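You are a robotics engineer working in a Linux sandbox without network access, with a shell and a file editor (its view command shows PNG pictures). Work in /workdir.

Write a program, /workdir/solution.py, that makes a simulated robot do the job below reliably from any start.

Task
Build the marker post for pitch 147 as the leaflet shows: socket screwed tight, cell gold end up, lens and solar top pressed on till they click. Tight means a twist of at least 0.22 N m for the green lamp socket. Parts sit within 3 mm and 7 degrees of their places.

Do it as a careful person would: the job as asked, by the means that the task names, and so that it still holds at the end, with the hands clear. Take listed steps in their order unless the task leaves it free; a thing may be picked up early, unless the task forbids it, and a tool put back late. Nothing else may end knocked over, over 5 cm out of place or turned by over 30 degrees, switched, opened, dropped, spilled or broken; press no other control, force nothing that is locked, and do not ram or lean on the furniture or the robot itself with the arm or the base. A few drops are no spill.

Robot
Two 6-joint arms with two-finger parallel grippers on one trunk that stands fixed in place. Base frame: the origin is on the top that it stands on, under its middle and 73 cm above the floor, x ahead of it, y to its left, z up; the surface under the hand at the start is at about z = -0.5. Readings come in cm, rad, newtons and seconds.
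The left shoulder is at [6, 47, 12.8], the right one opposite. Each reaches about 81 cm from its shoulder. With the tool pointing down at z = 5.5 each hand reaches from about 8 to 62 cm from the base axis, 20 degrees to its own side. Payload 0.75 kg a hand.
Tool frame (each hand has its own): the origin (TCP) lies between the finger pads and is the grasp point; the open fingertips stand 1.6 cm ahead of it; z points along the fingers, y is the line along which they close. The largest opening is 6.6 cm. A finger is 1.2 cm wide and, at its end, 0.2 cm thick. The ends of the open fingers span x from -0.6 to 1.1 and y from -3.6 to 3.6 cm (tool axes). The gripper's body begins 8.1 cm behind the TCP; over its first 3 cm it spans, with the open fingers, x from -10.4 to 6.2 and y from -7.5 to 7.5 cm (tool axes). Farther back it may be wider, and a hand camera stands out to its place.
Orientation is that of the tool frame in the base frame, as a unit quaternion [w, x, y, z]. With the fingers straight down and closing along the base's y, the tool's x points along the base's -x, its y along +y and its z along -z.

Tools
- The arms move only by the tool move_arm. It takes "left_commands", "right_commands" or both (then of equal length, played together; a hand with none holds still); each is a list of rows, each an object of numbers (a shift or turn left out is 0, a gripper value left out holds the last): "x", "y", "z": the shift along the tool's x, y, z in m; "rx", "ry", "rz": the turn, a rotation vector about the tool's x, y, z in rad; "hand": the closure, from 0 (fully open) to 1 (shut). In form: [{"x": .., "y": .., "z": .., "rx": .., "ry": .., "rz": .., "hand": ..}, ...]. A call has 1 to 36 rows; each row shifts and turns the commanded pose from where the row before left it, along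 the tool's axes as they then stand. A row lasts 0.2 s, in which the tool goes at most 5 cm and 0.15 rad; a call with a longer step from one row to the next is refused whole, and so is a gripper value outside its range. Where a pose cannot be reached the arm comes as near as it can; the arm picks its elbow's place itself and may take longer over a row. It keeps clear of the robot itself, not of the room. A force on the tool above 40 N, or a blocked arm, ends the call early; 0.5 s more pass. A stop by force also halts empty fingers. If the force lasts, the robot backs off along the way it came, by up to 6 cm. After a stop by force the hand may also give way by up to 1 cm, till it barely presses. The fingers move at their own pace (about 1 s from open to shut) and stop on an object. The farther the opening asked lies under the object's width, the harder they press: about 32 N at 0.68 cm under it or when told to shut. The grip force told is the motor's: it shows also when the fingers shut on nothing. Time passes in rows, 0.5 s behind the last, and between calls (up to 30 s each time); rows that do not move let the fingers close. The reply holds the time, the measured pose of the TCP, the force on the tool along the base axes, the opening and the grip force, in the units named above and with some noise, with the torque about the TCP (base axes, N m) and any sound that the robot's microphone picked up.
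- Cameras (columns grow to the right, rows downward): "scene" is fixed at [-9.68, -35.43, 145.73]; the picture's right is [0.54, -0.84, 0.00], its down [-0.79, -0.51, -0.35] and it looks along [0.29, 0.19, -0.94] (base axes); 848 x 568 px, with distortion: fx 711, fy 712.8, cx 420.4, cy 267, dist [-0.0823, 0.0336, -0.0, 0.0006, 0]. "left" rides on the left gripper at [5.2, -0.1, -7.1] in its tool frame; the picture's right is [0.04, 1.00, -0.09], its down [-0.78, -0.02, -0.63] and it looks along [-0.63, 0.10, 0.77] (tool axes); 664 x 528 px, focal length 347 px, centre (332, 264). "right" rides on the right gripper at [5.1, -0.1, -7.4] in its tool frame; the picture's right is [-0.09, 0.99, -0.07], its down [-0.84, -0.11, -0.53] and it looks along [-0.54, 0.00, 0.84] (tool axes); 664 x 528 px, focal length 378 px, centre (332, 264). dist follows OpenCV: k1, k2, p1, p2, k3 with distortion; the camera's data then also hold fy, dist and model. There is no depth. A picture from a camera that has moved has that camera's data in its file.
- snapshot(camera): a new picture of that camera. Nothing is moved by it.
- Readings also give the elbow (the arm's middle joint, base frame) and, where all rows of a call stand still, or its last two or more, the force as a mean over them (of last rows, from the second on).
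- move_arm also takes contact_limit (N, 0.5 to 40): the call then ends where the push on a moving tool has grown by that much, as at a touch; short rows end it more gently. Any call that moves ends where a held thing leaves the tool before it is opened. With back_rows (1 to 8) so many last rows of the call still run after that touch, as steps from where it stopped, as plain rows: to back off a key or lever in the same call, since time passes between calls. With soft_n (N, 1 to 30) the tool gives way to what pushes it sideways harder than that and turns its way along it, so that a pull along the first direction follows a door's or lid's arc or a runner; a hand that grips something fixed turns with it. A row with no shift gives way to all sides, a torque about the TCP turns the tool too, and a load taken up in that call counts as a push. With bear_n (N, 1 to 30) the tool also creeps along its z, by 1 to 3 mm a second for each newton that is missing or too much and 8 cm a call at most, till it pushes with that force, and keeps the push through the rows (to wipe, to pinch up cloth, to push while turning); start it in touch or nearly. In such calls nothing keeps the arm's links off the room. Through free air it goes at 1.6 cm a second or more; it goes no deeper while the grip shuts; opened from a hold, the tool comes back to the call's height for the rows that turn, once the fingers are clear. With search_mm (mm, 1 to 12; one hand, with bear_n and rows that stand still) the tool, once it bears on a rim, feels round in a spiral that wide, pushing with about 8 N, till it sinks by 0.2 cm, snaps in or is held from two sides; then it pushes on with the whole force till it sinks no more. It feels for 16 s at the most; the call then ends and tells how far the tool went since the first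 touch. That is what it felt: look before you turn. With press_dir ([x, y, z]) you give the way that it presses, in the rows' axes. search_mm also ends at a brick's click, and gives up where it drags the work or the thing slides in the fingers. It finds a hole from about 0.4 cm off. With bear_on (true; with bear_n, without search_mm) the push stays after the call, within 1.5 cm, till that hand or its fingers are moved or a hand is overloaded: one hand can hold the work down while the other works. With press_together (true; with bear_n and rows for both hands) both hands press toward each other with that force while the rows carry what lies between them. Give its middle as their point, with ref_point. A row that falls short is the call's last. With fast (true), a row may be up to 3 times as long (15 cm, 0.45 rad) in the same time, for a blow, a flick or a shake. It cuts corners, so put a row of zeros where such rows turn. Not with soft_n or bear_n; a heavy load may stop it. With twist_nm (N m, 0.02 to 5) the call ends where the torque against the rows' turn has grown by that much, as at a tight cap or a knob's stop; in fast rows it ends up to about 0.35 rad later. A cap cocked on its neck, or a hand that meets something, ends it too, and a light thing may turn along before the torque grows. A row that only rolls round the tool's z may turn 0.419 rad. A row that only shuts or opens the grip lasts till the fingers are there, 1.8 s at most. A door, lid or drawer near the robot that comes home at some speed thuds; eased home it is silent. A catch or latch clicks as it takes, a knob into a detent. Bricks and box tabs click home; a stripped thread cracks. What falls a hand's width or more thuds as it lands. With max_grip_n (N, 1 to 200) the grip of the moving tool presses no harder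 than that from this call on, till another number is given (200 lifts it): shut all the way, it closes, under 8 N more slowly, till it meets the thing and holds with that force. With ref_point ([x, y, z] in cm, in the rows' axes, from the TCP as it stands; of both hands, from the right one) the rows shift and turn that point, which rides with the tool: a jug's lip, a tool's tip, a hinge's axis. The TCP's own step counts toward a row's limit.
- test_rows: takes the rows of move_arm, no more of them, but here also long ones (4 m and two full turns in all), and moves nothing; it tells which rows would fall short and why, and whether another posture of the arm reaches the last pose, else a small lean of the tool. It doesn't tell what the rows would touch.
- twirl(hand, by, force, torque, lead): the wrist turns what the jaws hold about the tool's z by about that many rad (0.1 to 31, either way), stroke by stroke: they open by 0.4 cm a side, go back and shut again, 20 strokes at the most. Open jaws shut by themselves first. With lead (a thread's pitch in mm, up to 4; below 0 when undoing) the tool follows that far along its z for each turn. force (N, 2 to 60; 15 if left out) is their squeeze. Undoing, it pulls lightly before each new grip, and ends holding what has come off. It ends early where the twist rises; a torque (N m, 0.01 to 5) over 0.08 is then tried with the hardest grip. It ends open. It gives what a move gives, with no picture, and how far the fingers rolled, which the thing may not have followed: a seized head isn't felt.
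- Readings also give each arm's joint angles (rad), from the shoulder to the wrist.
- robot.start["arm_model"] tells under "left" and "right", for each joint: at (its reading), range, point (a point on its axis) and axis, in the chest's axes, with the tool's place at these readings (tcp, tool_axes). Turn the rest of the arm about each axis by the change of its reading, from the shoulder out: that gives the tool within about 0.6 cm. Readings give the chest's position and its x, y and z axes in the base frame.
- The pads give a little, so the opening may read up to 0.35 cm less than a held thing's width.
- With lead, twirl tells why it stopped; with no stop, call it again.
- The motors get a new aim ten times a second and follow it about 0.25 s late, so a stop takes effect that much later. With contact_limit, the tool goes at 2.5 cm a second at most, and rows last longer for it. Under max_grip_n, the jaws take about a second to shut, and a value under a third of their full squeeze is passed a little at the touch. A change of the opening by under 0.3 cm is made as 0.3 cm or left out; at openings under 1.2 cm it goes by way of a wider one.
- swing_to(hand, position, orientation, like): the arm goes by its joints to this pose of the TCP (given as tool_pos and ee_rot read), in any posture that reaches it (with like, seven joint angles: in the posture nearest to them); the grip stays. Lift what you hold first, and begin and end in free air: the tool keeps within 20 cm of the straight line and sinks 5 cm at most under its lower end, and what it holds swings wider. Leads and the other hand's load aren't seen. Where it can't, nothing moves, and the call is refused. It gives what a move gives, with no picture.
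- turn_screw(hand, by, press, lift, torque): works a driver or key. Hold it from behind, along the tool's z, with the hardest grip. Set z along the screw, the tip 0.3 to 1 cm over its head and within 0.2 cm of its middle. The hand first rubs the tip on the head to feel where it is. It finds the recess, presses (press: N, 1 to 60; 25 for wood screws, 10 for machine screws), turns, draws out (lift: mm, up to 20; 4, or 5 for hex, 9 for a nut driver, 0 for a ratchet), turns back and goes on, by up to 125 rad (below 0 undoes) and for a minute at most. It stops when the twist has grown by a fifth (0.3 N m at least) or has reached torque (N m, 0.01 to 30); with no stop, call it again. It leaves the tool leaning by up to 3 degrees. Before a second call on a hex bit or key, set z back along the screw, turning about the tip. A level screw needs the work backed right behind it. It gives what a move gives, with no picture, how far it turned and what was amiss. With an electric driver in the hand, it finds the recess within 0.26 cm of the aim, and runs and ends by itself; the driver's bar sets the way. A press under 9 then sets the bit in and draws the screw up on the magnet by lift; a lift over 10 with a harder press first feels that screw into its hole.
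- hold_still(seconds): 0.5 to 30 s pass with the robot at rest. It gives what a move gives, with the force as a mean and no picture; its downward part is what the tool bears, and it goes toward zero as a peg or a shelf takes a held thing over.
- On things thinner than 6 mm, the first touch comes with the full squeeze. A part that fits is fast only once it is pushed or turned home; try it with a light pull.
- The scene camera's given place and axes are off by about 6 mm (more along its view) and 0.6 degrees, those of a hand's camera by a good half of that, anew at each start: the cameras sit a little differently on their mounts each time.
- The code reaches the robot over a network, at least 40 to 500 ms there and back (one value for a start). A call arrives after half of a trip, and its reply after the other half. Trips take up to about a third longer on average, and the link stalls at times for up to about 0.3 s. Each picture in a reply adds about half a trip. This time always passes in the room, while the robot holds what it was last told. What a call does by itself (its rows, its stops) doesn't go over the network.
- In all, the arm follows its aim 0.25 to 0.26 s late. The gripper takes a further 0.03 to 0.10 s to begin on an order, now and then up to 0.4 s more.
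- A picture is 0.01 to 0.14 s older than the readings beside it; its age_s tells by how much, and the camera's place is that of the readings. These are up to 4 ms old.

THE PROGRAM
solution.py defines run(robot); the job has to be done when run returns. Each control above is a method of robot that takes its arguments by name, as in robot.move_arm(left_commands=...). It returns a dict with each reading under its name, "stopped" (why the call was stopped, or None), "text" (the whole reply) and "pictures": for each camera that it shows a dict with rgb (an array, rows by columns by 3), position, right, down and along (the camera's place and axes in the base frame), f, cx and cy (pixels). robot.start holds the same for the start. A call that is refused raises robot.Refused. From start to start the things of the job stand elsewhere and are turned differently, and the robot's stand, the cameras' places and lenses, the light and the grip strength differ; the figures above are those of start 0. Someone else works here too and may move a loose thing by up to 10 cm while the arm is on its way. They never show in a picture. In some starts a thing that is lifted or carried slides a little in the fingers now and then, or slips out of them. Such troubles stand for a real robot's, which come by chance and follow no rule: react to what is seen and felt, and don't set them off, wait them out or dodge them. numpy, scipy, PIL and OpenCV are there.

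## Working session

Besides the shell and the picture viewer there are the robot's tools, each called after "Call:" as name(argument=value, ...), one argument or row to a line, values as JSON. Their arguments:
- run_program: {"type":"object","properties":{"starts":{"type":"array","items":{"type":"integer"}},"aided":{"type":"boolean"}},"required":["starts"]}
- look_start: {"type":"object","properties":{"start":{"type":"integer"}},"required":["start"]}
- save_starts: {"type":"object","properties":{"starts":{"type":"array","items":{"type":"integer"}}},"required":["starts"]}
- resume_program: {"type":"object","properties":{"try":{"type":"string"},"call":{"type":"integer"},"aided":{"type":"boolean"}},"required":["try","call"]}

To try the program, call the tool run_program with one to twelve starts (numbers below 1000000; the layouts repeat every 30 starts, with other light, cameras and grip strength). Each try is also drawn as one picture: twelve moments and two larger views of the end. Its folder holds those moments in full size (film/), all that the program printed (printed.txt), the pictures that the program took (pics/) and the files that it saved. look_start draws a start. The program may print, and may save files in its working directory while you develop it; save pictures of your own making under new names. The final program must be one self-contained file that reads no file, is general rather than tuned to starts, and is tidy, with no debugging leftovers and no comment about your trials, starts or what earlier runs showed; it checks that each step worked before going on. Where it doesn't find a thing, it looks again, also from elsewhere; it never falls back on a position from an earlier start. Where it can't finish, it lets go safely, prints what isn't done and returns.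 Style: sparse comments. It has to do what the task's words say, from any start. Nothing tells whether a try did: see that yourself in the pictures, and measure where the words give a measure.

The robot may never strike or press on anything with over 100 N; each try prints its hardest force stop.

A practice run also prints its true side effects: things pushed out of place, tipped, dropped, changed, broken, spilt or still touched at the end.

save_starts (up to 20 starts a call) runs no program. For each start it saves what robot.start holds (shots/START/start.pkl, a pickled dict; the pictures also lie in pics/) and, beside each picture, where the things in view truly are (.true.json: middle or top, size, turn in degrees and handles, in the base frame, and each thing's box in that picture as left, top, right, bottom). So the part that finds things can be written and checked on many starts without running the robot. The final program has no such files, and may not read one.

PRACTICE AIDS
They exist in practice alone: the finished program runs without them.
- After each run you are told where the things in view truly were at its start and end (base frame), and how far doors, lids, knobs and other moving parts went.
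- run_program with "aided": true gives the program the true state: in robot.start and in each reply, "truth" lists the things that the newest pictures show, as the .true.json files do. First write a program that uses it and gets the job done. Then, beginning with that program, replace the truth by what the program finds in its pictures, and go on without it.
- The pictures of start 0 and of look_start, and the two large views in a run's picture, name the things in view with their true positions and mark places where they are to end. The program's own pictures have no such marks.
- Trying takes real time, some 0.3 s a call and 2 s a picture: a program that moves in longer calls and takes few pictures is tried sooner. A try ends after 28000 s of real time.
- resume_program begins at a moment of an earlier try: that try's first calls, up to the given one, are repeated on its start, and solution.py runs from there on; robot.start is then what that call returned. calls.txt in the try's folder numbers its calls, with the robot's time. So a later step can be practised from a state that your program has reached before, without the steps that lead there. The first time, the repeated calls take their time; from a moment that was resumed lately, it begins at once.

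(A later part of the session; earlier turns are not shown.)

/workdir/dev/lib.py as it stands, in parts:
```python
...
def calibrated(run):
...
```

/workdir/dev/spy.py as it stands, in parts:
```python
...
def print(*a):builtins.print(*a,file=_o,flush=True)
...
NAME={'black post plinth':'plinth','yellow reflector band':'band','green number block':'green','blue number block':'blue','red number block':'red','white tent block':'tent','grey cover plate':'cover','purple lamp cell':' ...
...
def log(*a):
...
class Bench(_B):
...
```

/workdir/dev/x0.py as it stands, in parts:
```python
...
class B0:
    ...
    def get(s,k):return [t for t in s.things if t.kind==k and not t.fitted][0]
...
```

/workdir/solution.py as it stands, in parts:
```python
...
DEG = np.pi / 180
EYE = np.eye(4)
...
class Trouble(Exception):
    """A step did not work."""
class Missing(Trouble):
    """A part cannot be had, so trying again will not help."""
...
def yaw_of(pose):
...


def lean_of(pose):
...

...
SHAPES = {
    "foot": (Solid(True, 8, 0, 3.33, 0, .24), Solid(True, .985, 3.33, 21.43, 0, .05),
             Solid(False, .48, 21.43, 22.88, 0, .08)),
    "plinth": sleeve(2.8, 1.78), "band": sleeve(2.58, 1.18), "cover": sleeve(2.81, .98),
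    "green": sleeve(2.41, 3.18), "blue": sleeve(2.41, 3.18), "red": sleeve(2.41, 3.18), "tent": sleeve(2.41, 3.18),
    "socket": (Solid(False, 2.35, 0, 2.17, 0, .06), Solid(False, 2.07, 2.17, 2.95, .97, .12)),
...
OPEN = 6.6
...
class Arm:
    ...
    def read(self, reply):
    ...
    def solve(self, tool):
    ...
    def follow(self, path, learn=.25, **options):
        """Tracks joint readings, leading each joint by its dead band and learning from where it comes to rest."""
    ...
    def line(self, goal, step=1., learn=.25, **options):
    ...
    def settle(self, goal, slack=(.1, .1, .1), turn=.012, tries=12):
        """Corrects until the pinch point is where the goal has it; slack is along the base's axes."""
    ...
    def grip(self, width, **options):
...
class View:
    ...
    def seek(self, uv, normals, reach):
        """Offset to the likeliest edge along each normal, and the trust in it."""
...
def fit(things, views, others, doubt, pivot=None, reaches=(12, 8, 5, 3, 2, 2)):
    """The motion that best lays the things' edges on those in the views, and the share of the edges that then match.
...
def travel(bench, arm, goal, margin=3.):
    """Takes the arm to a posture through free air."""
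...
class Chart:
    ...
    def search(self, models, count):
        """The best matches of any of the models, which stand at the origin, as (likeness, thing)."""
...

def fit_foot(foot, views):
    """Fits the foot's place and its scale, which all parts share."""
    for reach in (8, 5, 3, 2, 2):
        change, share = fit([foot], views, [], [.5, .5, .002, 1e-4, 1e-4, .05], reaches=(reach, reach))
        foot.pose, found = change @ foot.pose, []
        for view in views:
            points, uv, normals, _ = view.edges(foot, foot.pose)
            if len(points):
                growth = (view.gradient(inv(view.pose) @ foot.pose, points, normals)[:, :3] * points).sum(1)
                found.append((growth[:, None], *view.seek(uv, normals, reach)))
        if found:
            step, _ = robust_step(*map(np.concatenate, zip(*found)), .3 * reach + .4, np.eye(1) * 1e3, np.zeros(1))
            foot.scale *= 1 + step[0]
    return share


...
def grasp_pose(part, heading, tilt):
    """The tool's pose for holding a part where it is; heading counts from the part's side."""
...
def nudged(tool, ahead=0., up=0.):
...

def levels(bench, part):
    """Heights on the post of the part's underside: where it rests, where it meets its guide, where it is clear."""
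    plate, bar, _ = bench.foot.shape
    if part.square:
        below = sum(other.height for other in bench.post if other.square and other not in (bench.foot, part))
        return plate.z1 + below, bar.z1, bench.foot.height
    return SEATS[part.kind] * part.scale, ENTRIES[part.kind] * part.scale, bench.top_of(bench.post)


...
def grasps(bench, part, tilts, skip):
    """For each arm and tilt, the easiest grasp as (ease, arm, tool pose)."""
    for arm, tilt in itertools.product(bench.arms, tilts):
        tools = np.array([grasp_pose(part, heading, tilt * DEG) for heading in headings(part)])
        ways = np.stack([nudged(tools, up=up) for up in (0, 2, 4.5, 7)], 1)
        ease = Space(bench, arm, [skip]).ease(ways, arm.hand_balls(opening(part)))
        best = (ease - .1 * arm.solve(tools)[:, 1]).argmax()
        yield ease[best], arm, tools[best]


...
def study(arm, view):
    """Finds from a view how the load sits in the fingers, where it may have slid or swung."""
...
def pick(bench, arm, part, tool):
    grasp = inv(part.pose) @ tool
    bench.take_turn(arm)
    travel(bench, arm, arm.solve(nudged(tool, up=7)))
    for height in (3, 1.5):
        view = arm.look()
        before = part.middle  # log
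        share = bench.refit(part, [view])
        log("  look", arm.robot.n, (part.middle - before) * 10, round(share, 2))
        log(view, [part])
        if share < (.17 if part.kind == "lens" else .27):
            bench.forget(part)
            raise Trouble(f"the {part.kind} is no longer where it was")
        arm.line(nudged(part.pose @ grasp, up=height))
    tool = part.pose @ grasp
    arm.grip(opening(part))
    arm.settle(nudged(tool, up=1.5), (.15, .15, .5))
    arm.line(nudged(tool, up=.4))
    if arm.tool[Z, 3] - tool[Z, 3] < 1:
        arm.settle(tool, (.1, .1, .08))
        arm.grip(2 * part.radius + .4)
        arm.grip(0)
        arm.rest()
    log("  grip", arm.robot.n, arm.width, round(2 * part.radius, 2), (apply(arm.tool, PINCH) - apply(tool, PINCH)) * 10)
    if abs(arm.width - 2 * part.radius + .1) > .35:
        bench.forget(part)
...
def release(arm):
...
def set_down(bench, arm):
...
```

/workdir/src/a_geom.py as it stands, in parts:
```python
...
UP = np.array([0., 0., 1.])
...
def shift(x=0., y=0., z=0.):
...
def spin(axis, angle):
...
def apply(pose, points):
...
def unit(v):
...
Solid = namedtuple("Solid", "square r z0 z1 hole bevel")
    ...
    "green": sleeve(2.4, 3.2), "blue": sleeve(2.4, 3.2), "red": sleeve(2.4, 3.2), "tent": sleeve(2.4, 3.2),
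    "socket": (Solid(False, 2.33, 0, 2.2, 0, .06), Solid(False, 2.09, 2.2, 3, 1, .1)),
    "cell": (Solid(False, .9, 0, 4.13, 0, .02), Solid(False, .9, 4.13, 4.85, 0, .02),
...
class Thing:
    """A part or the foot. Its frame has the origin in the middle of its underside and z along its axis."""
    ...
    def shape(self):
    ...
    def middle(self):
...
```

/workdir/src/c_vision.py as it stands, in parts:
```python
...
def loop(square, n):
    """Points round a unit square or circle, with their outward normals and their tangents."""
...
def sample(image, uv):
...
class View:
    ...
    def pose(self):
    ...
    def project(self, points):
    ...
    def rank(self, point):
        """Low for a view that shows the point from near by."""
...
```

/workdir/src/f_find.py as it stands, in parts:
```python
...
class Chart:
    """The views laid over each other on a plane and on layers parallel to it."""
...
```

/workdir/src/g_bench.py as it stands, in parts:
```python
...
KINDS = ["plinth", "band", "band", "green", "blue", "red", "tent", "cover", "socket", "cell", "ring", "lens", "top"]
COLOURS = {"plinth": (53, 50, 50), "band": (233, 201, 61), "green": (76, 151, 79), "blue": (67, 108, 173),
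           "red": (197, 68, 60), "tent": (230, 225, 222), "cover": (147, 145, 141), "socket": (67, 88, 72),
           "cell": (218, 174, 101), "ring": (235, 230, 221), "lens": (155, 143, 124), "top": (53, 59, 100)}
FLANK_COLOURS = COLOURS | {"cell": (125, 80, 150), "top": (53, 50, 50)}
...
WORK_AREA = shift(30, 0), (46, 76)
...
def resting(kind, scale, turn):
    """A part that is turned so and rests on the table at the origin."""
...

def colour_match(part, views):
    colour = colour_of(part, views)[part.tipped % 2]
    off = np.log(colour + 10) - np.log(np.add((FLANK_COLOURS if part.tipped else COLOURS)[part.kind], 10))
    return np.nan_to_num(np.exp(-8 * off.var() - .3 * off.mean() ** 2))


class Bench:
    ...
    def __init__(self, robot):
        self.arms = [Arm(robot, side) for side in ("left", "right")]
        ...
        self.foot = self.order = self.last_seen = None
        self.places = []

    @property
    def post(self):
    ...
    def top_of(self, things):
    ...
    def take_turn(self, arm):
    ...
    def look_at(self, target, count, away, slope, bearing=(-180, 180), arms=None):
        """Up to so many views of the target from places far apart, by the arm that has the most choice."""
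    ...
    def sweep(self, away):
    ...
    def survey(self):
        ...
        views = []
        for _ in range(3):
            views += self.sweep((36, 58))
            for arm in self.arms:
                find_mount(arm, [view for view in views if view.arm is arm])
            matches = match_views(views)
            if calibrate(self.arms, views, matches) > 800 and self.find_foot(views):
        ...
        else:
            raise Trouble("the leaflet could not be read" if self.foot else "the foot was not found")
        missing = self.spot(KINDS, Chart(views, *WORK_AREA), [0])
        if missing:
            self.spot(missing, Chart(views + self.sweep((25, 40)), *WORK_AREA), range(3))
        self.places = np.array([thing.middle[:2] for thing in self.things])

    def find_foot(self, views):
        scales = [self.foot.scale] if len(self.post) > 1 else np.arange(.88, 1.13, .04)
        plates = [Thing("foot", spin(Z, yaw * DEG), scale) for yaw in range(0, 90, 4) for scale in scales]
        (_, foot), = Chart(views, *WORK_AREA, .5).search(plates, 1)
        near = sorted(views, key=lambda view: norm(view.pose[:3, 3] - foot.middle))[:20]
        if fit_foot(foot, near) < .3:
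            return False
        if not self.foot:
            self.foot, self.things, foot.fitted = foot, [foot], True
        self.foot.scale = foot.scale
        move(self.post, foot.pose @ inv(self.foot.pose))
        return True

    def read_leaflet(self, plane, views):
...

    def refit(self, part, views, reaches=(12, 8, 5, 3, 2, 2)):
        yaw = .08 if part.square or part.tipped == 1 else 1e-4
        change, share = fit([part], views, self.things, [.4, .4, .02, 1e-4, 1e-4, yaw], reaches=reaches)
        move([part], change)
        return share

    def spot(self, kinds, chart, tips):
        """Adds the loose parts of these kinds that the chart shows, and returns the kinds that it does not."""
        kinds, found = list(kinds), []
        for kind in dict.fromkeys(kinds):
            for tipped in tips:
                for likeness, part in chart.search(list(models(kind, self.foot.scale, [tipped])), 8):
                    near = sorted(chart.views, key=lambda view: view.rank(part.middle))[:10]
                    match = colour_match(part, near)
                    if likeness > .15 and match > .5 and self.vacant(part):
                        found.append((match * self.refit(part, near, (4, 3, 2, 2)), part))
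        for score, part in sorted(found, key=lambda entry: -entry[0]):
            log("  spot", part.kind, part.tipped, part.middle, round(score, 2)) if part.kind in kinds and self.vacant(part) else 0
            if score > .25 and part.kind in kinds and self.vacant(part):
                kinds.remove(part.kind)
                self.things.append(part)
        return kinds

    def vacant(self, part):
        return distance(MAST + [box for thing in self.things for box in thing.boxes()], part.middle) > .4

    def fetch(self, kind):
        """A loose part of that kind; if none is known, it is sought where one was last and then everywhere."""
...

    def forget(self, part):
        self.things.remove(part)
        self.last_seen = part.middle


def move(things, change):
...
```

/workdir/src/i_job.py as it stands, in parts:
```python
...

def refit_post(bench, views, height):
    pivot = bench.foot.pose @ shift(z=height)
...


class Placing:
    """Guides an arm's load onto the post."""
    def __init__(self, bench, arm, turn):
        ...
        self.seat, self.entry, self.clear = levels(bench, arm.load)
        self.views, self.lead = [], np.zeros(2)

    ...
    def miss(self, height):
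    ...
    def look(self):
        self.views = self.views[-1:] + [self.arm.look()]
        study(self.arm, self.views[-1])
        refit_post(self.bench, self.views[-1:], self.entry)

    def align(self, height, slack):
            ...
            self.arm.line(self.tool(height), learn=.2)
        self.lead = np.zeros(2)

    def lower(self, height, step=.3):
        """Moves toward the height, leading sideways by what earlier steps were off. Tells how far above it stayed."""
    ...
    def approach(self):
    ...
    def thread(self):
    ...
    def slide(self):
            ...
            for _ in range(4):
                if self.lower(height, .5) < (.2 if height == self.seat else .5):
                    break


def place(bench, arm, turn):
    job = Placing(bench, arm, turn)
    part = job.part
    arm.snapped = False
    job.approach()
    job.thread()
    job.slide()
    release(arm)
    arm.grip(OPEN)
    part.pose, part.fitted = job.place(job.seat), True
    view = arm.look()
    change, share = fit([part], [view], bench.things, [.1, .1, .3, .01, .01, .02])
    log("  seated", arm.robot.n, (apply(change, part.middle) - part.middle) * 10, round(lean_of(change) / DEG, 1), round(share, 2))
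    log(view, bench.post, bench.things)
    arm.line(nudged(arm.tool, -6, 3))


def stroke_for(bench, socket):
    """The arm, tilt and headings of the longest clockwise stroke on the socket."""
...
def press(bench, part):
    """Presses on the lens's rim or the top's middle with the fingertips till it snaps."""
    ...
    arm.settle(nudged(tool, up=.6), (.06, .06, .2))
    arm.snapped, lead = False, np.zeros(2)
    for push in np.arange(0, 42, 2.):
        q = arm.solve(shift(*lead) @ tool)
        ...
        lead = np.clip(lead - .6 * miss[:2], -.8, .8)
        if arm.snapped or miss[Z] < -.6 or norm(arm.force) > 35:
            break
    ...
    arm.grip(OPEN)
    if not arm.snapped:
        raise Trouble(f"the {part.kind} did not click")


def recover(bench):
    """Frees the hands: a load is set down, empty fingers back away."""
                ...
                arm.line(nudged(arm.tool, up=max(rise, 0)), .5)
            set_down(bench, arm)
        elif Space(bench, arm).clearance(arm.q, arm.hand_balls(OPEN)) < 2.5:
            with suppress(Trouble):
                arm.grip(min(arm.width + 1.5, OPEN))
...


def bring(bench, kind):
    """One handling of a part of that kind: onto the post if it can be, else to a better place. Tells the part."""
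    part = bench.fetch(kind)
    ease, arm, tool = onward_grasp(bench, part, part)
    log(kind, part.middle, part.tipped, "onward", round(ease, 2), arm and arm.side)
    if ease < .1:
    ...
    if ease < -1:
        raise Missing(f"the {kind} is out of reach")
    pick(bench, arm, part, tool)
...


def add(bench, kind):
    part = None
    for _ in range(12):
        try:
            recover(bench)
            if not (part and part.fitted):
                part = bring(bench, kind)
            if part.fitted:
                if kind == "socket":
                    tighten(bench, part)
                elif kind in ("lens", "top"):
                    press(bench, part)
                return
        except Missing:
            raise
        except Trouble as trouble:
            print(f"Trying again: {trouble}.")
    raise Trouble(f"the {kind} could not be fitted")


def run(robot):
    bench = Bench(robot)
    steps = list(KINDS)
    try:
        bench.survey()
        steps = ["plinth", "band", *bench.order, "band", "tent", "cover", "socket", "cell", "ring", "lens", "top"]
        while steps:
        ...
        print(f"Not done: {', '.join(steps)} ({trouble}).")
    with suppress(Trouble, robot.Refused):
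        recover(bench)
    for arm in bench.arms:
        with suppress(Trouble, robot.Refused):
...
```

```bash
cd /workdir; python3 - <<'E'
from dev.ed import *
put('colour_of','''
def colours_at(thing, points, normals, views):
    """The colours that the views show at points of a thing's surface."""
    seen = [np.zeros((0, 3))]
    for view in views:
        rays = apply(inv(thing.pose), view.pose[:3, 3]) - points
        uv = view.project(apply(thing.pose, points))
        clear = ((unit(rays) * normals).sum(1) > .4) & (norm(rays, axis=1) < 75) & (sample(view.free, uv) > 0)
        seen.append(sample(view.rgb, uv)[clear])
    seen = np.vstack(seen)
    return seen if len(seen) > 5 else np.full((1, 3), np.nan)


def colour_of(thing, views):
    """The median colours of a thing's upper face and of its side."""
    s = thing.shape[0]
    ring, normal, _ = loop(s.square, 6)
    upper = thing.pose[Z, Z] > -.5
    face = ring * (s.r + s.hole) / 2 + UP * upper * thing.height, UP * (1 if upper else -1)
    side = np.vstack([ring * s.r + UP * (s.z0 + k * (s.z1 - s.z0)) for k in (.3, .7)]), np.tile(normal, (2, 1))
    return [np.median(colours_at(thing, *spots, views), 0) for spots in (face, side)]


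GLYPHS = {"green": [(.1, -1), (.1, 1.05), (-.4, .65)], "blue": [(.35, -1), (.35, 1.05), (-.7, -.5), (.75, -.5)],
          "red": [(-.7, 1), (.7, 1), (-.25, -1.05)], "tent": [(-1.25, -1.05), (0, 1.1), (1.25, -1.05), (-1.25, -1.05)]}


def orient(part, views):
    """Tells a block's ends apart by its glyph, and the cell's by the gold."""
    if part.kind in GLYPHS:
        strokes = GLYPHS[part.kind]
        u, v = np.vstack([np.linspace(a, b, 10) for a, b in zip(strokes, strokes[1:])] * 4).T * part.scale
        _, normals, right = loop(True, len(u) // 4)
        points = normals * part.radius + right * u[:, None] + UP * (part.height / 2 + v[:, None])
    elif part.kind == "cell":
        normals = loop(False, 6)[0]
        points = normals * part.radius + UP * .9 * part.height
    else:
        return
    turned = Thing(part.kind, part.pose @ shift(z=part.height) @ spin(X, np.pi), part.scale)
    light = [np.log(colours_at(way, points, normals, views) + 10).mean() for way in (part, turned)]
    log("  orient", part.kind, round(light[0] - light[1], 3))
    if (light[1] - light[0]) * (-1 if part.kind == "tent" else 1) > 0:
        part.pose = turned.pose
''')
sub('a',('''"socket": (Solid(False, 2.33, 0, 2.2, 0, .06), Solid(False, 2.09, 2.2, 3, 1, .1)),''','''"socket": (Solid(False, 2.33, 0, 2.2, 0, .06), Solid(False, .52, 0, 0, 0, 0), Solid(False, 2.09, 2.2, 3, 1, .1)),'''))
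sub('g',('''                    near = sorted(chart.views, key=lambda view: view.rank(part.middle))[:10]
''','''                    near = nearest(chart.views, part)
'''),
('''                kinds.remove(part.kind)
''','''                orient(part, nearest(chart.views, part))
                kinds.remove(part.kind)
'''),
('''def colour_match(''','''def nearest(views, part):
    return sorted(views, key=lambda view: view.rank(part.middle))[:10]


def colour_match('''))
E
cat > /tmp/a.py <<'E'
from dev.lib import *
import dev.lib as L
out=[]
L.log=lambda *a:out.append(a)
for run in SURVEYS:
    arms,views,T,m=calibrated(run);b=Bench.__new__(Bench);b.arms=arms;b.things=[];b.foot=None;out.clear()
    b.find_foot(views);miss=b.spot(KINDS,Chart(views,*WORK_AREA),[0])
    t=[x for x in T if x['name']=='marker post foot'][0]
    err=max(min(norm(p.middle[:2]-b.foot.middle[:2]-np.array(x['centre'][:2])+t['centre'][:2]) for x in T if NAME.get(x['name'])==p.kind) for p in b.things)
    print(run,miss,round(b.foot.scale/((t['size'][0]+t['size'][2])/38.8),3),round(err,2),[(a[1],float(a[2])) for a in sorted(out,key=lambda a:a[1]) if 'orient' in a[0]],[(a[1],round(float(a[4]),2)) for a in out if 'spot' in a[0]][-2:])
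E
time python3 /tmp/a.py | tr -d "'(),"
```

```text
016_start18 [] 0.999 0.38 [blue 0.361 cell 0.418 green 0.457 red 0.695 tent -0.54] [socket 0.49 lens 0.4]
017_start0 [] 1.001 0.25 [blue 0.279 cell 0.612 green 0.518 red 0.777 tent -0.541] [socket 0.43 lens 0.36]
017_start1 [] 1.0 0.4 [blue 0.326 cell 0.469 green 0.421 red 0.85 tent -0.401] [top 0.48 lens 0.28]
017_start4 [] 0.999 0.08 [blue 0.278 cell 0.452 green 0.424 red 0.732 tent -0.359] [band 0.35 lens 0.3]
017_start7 [] 0.998 0.57 [blue 0.315 cell 0.613 green 0.399 red 0.69 tent -0.622] [socket 0.47 lens 0.38]
017_start8 [] 0.996 0.26 [blue 0.278 cell 0.506 green 0.435 red 0.638 tent -0.584] [cell 0.45 lens 0.3]
017_start11 [] 0.997 0.57 [blue 0.321 cell 0.587 green 0.379 red 0.629 tent -0.536] [lens 0.33 top 0.33]
017_start16 [] 0.996 0.13 [blue 0.327 cell 0.717 green 0.442 red 0.8 tent -0.715] [cell 0.43 lens 0.32]
017_start17 [] 1.001 0.31 [blue 0.305 cell 0.572 green 0.406 red 0.866 tent -0.49] [band 0.41 lens 0.33]
017_start22 [] 0.997 0.2 [blue 0.263 cell 0.744 green 0.433 red 0.753 tent -0.518] [socket 0.49 lens 0.37]
017_start23 [] 0.999 0.25 [blue 0.275 cell 0.524 green 0.407 red 0.711 tent -0.442] [top 0.4 lens 0.33]
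017_start27 [] 0.998 0.14 [blue 0.265 cell 0.559 green 0.35 red 0.759 tent -0.456] [cell 0.41 lens 0.31]
017_start29 [] 1.0 0.31 [blue 0.263 cell 0.556 green 0.398 red 0.678 tent -0.768] [cell 0.47 lens 0.3]
real	5m54.065s
user	6m7.399s
sys	0m5.869s
```

```bash
cd /workdir; python3 - <<'E'
from dev.ed import *
import re
s=open('src/g_bench.py').read()
a=s.index('    def fetch(self, kind):');b=s.index('    def forget')
s=s[:a]+s[b:]
open('src/g_bench.py','w').write(s)
sub('g',('''        self.last_seen = part.middle
''','''        self.last_seen, part.fitted = part.middle, False
'''),
('''        move([part], change)
        return share
''','''        move([part], change)
        return share / (.7 if part.kind == "lens" else 1)
'''),
('''reaches=(12, 8, 5, 3, 2, 2)):
        yaw''','''reaches=(18, 12, 8, 5, 3, 2, 2)):
        yaw'''),
('''        self.places = []
''','''        self.places = []
        self.post_moved = False
'''),
('''        scales = [self.foot.scale] if len(self.post) > 1 else np.arange(.88, 1.13, .04)
        plates = [Thing("foot", spin(Z, yaw * DEG), scale) for yaw in range(0, 90, 4) for scale in scales]
        (_, foot), = Chart(views, *WORK_AREA, .5).search(plates, 1)
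        near = sorted(views, key=lambda view: norm(view.pose[:3, 3] - foot.middle))[:20]
        if fit_foot(foot, near) < .3:
            return False
        if not self.foot:
            self.foot, self.things, foot.fitted = foot, [foot], True
        self.foot.scale = foot.scale
        move(self.post, foot.pose @ inv(self.foot.pose))
        return True
''','''        foot = likeliest_foot(views, np.arange(.88, 1.13, .04))
        near = sorted(views, key=lambda view: norm(view.pose[:3, 3] - foot.middle))[:20]
        if fit_foot(foot, near) < .3:
            return False
        self.foot, self.things, foot.fitted = foot, [foot], True
        return True

    def find_post_again(self):
        views = self.look_at(self.foot.pose[:3, 3], 6, (48, 60), (45, 80))
        before = self.foot.pose
        move(self.post, likeliest_foot(views, [self.foot.scale]).pose @ inv(before))
        change, share = fit(self.post, views, self.things, [.5, .5, .002, 1e-4, 1e-4, .05])
        log("  post again", self.foot.middle, share)
        self.post_moved = share < .2
        move(self.post, before @ inv(self.foot.pose) if self.post_moved else change)
        if self.post_moved:
            raise Trouble("the post is not to be seen")
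'''))
sub('f',('''def fit_foot(''','''def likeliest_foot(views, scales):
    feet = [Thing("foot", spin(Z, yaw * DEG), scale) for yaw in range(0, 90, 4) for scale in scales]
    return Chart(views, *WORK_AREA, .5).search(feet, 1)[0][1]


def fit_foot('''))
sub('h',('''def levels(''','''def hovering(tool, up):
    """The tool raised, and drawn back as far as its camera needs to keep the place in sight."""
    return nudged(tool, .8 * up * np.minimum(tool[..., Z, :1], 0), up)


def levels('''),
('''        ways = np.stack([nudged(tools, up=up) for up in (0, 2, 4.5, 7)], 1)
''','''        ways = np.stack([hovering(tools, up) for up in (7, 4.5, 2, 0)] + [nudged(tools, up=7)], 1)
'''),
('''    travel(bench, arm, arm.solve(nudged(tool, up=7)))
    for height''','''    travel(bench, arm, arm.solve(hovering(tool, 7)))
    for height'''),
('if share < (.17 if part.kind == "lens" else .27):','if share < .26:'),
('arm.line(nudged(part.pose @ grasp, up=height))','arm.line(hovering(part.pose @ grasp, height))'),
('arm.settle(nudged(tool, up=1.5), (.15, .15, .5))\n    arm.line(nudged(tool, up=.4))','arm.settle(hovering(tool, 1.5), (.15, .15, .5))\n    arm.line(hovering(tool, .4))'),
)
put('refit_post','''
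def fit_post(bench, views, height):
    return fit(bench.post, views, bench.things, [.2, .2, .03, .001, .001, .03], bench.foot.pose @ shift(z=height))


def refit_post(bench, views, height):
    change, share = fit_post(bench, views, height)
    log("  post", bench.arms[0].robot.n, (apply(change @ bench.foot.pose, UP * height) - apply(bench.foot.pose, UP * height)) * 10, round(yaw_of(change) / DEG, 1), round(share, 2))
    if share < .15:
        log(views[-1], bench.post, bench.things) if views else 0
        bench.post_moved = True
        raise Trouble("the post is not where it was")
    move(bench.post, change)
    log(views[-1], bench.post + [views[0].arm.load] * bool(views[0].arm.load), bench.things)
''')
sub('i',('self.views, self.lead = [], np.zeros(2)','self.lead = np.zeros(2)'),
('''        self.views = self.views[-1:] + [self.arm.look()]
        study(self.arm, self.views[-1])
        refit_post(self.bench, self.views[-1:], self.entry)
''','''        view = self.arm.look()
        study(self.arm, view)
        refit_post(self.bench, [view], self.entry)
'''),
('''                if self.lower(height, .5) < (.2 if height == self.seat else .5):
                    break
''','''                if self.lower(height, .5) < (.2 if height == self.seat else .5):
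                    break
            if self.miss(height)[Z] > 1.8:
                raise Trouble(f"the {self.part.kind} sticks on the way down")
'''))
put('place','''
def place(bench, arm, turn):
    job = Placing(bench, arm, turn)
    part = job.part
    job.approach()
    job.thread()
    job.slide()
    release(arm)
    arm.grip(OPEN)
    part.pose, part.fitted = job.place(job.seat), True
    view = arm.look()
    change, share = fit([part], [view], bench.things, [.1, .1, .3, .01, .01, .02])
    log("  seated", arm.robot.n, (apply(change, part.middle) - part.middle) * 10, round(lean_of(change) / DEG, 1), round(share, 2))
    log(view, bench.post, bench.things)
    if not arm.snapped and (share < .28 or norm(apply(change, part.middle) - part.middle) > .3):
        bench.forget(part)
    arm.line(nudged(arm.tool, -6, 3))
''')
put('tighten','''
def socket_gap(bench, socket, view):
    """How far the socket still stands above the cover."""
    cover, shares = bench.top_of([thing for thing in bench.post[1:] if thing.square]), {}
    for gap in np.arange(0, 1, .12):
        socket.pose = bench.foot.pose @ shift(z=cover + gap)
        change, share = fit_post(bench, [view], cover)
        shares[gap] = share - .2 * norm(apply(change, socket.middle) - socket.middle)
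    gap = max(shares, key=shares.get)
    socket.pose = bench.foot.pose @ shift(z=cover + gap)
    refit_post(bench, [view], cover)
    log("  gap", round(gap, 2), np.array(list(shares.values())))
    return gap


def tighten(bench, socket):
    """Turns the socket stroke by stroke till the twist is well over what the turning hand reads when it is empty."""
    arm, tilt, stroke = stroke_for(bench, socket)
    middle, last = len(stroke) // 2, len(stroke) - 1
    log(" stroke", arm.side, tilt / DEG, len(stroke) * 3)

    def tool(i):
        return grasp_pose(socket, stroke[i], tilt)

    def swing(start, end):
        arm.follow(arm.solve(np.array([tool(i) for i in np.linspace(start, end, abs(end - start) + 1, dtype=int)])))

    bench.take_turn(arm)
    travel(bench, arm, arm.solve(nudged(tool(middle), -5, 3)))
    socket_gap(bench, socket, arm.look())
    arm.line(tool(middle))
    swing(middle, 0)
    marks, idle = np.linspace(0, last, 11, dtype=int), []
    for start, end in zip(marks, marks[1:]):
        swing(start, end)
        idle.append(arm.torque[Z])
    log("  idle", np.array(idle))
    idle = np.maximum(np.polyval(np.polyfit(marks[1:], idle, 1), np.arange(len(stroke))), 0)
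    i, tight = last, False
    for _ in range(800 // len(stroke)):
        swing(i, 0)
        socket_gap(bench, socket, arm.look())
        arm.settle(tool(0), (.1, .1, .2))
        arm.grip(2 * socket.radius + .4)
        arm.grip(0)
        i, twists = 0, [0]
        while i < last and not tight:
            i = min(i + (1 if twists[-1] > .1 else 3), last)
            arm.line(nudged(tool(i), up=-.15), learn=0)
            twists.append(arm.torque[Z] - idle[i])
            tight = min(twists[-2:]) > 1.7 * TIGHT or min(twists[-8:]) > 1.2 * TIGHT
        log("  twists", arm.robot.n, arm.width, np.array(twists))
        arm.grip(OPEN)
        if tight:
            break
    swing(i, middle)
    gap = socket_gap(bench, socket, arm.look())
    arm.line(nudged(tool(middle), -5, 3))
    if not tight or min(gap, socket_gap(bench, socket, arm.look())) > .3:
        raise Trouble("the socket is not screwed home")
''')
sub('i',('''def fit_post''','''TIGHT = .22


def fit_post'''),
('''    arm.snapped, lead = False, np.zeros(2)
    for push in np.arange(0, 42, 2.):''','''    lead, idle = np.zeros(2), arm.force
    for push in np.arange(0, 70, 2.):'''),
('if arm.snapped or miss[Z] < -.6 or norm(arm.force) > 35:','if arm.snapped or miss[Z] < -.6 or norm(arm.force - idle) > 38:'),
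('''    if not arm.snapped:
        raise Trouble(f"the {part.kind} did not click")''','''    if not arm.snapped:
        bench.forget(part)
        raise Trouble(f"the {part.kind} did not click")'''),
('''def bring(bench, kind):
    """One handling of a part of that kind: onto the post if it can be, else to a better place. Tells the part."""
    part = bench.fetch(kind)
''','''def seek_on_post(bench, kind):
    """Adds a part of that kind if it is seen in its seat, or caught higher up on the post."""
    probe = Thing(kind, EYE, bench.foot.scale)
    seat, entry, clear = levels(bench, probe)
    views = bench.look_at(apply(bench.foot.pose, UP * (seat + clear) / 2), 4, (20, 36), (15, 55))
    refit_post(bench, views, seat)
    found = []
    for height in np.arange(seat, clear + .5, .5):
        for yaw in range(0, 90, 15) if probe.square and height > entry - .5 else [0]:
            part = Thing(kind, bench.foot.pose @ shift(z=height) @ spin(Z, yaw * DEG), probe.scale)
            part.fitted = True
            change, share = fit([part], views, bench.things, [.2, .2, .3, .1, .1, .1], reaches=(8, 5, 3, 2, 2))
            move([part], change)
            rise = (inv(bench.foot.pose) @ part.pose)[Z, 3] - seat
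            if rise > -.4:
                found.append((share * (colour_match(part, views, 1) if part.square else 1), rise, part))
    share, rise, part = max(found, key=lambda entry: entry[0], default=(0, 0, None))
    log("  on post", kind, round(share, 2), round(rise, 2), part and round(lean_of(part.pose) / DEG, 1))
    log(views[-1], [part] * bool(part), bench.things)
    if share > (.22 if kind == "lens" else .3):
        part.fitted = rise < .35 and lean_of(part.pose) < 6 * DEG
        if part.fitted:
            part.pose = bench.foot.pose @ shift(z=seat)
        bench.things.append(part)


def fetch(bench, kind):
    """A loose part of that kind; if none is known, it is sought where one was last and then everywhere."""
    done, last = bench.post, bench.last_seen
    for attempt in range(6):
        for part in bench.things:
            if part.kind == kind and part not in done:
                return part
        if attempt == 0 and last is not None and norm((last - bench.foot.middle)[:2]) < 6 or attempt == 3:
            seek_on_post(bench, kind)
        elif attempt == 1 and last is not None:
            bench.seek(kind, bench.look_at((*last[:2], 0), 6, (26, 44), (45, 85)), shift(*last[:2]), (24, 24))
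        elif attempt in (2, 4):
            bench.seek(kind, bench.sweep((28, 48)), *WORK_AREA)
    raise Missing(f"the {kind} was not found")


def bring(bench, part):
    """One handling of a part: onto the post if it can be, else to a better place."""
'''),
('log(kind, part.middle','log(part.kind, bench.arms[0].robot.n, part.middle'),
('the {kind} is out of reach','the {part.kind} is out of reach'),
('''        set_down(bench, arm)
    return part
''','''        set_down(bench, arm)
'''),
('''    with suppress(Trouble, robot.Refused):
        recover(bench)
''','''    for _ in range(3):
        with suppress(Trouble, robot.Refused):
            recover(bench)
            break
'''))
put('add','''
def add(bench, kind):
    part = None
    for arm in bench.arms:
        arm.snapped = False
    for _ in range(14):
        try:
            recover(bench)
            if bench.post_moved:
                bench.find_post_again()
            if part not in bench.post:
                part = fetch(bench, kind)
            if not part.fitted:
                bring(bench, part)
            if part.fitted:
                if kind == "socket":
                    tighten(bench, part)
                elif kind in ("lens", "top") and not any(arm.snapped for arm in bench.arms):
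                    press(bench, part)
                return
        except Missing:
            raise
        except Trouble as trouble:
            print(f"Trying again: {trouble}.")
    raise Trouble(f"the {kind} could not be fitted")
''')
put('colour_match','''
def colour_match(part, views, tipped):
    """From 0 to 1, by the side of a part that is tipped once and else by the face that is up."""
    colour = colour_of(part, views)[tipped % 2]
    off = np.log(colour + 10) - np.log(np.add((FLANK_COLOURS if tipped else COLOURS)[part.kind], 10))
    return np.nan_to_num(np.exp(-8 * off.var() - .3 * off.mean() ** 2))
''')
sub('g',('match = colour_match(part, near)','match = colour_match(part, near, tipped)'),
('''    def vacant''','''    def seek(self, kind, views, middle, half):
        """Adds a part of that kind if it lies in any way on that piece of the table or on the foot's plate."""
        plate = self.foot.pose @ shift(z=self.foot.shape[0].z1)
        self.spot([kind], [Chart(views, middle, half), Chart(views, plate, (12, 12))], range(3))

    def vacant'''),
('self.spot(KINDS, Chart(views, *WORK_AREA), [0])','self.spot(KINDS, [Chart(views, *WORK_AREA)], [0])'),
('self.spot(missing, Chart(views + self.sweep((25, 40)), *WORK_AREA), range(3))','self.spot(missing, [Chart(views + self.sweep((25, 40)), *WORK_AREA)], range(3))'),
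('''    def spot(self, kinds, chart, tips):
        """Adds the loose parts of these kinds that the chart shows, and returns the kinds that it does not."""
        kinds, found = list(kinds), []
        for kind in dict.fromkeys(kinds):
            for tipped in tips:
                for likeness, part in chart.search(list(models(kind, self.foot.scale, [tipped])), 8):
                    near = nearest(chart.views, part)
                    match = colour_match(part, near, tipped)
                    if likeness > .15 and match > .5 and self.vacant(part):
                        found.append((match * self.refit(part, near, (4, 3, 2, 2)), part))
''','''    def spot(self, kinds, charts, tips):
        """Adds the loose parts of these kinds that the charts show, and returns the kinds that they do not."""
        kinds, found, views = list(kinds), [], charts[0].views
        for chart, kind, tipped in itertools.product(charts, dict.fromkeys(kinds), tips):
            for likeness, part in chart.search(models(kind, self.foot.scale, tipped), 8):
                near = nearest(views, part)
                match = colour_match(part, near, tipped)
                if likeness > .15 and match > .5 and self.vacant(part):
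                    found.append((match * self.refit(part, near, (4, 3, 2, 2)), part))
'''),('orient(part, nearest(chart.views, part))','orient(part, nearest(views, part))'))
put('models','''
def models(kind, scale, tipped):
    yaws = range(0, 360, 9) if tipped == 1 else range(0, 90, 6) if SHAPES[kind][0].square else [0]
    return [resting(kind, scale, spin(Z, yaw * DEG) @ spin(Y, tipped * 90 * DEG)) for yaw in yaws]
''')
E
./mk; python3 -m pyflakes solution.py 2>&1 | head; sed -n '/^def recover/,/^def seek_on/p' src/i_job.py | head -5
```

```text
python3.13: No module named pyflakes
def recover(bench):
    """Frees the hands: a load is set down, empty fingers back away."""
    for arm in bench.arms:
        part = arm.load
        arm.rest()
```

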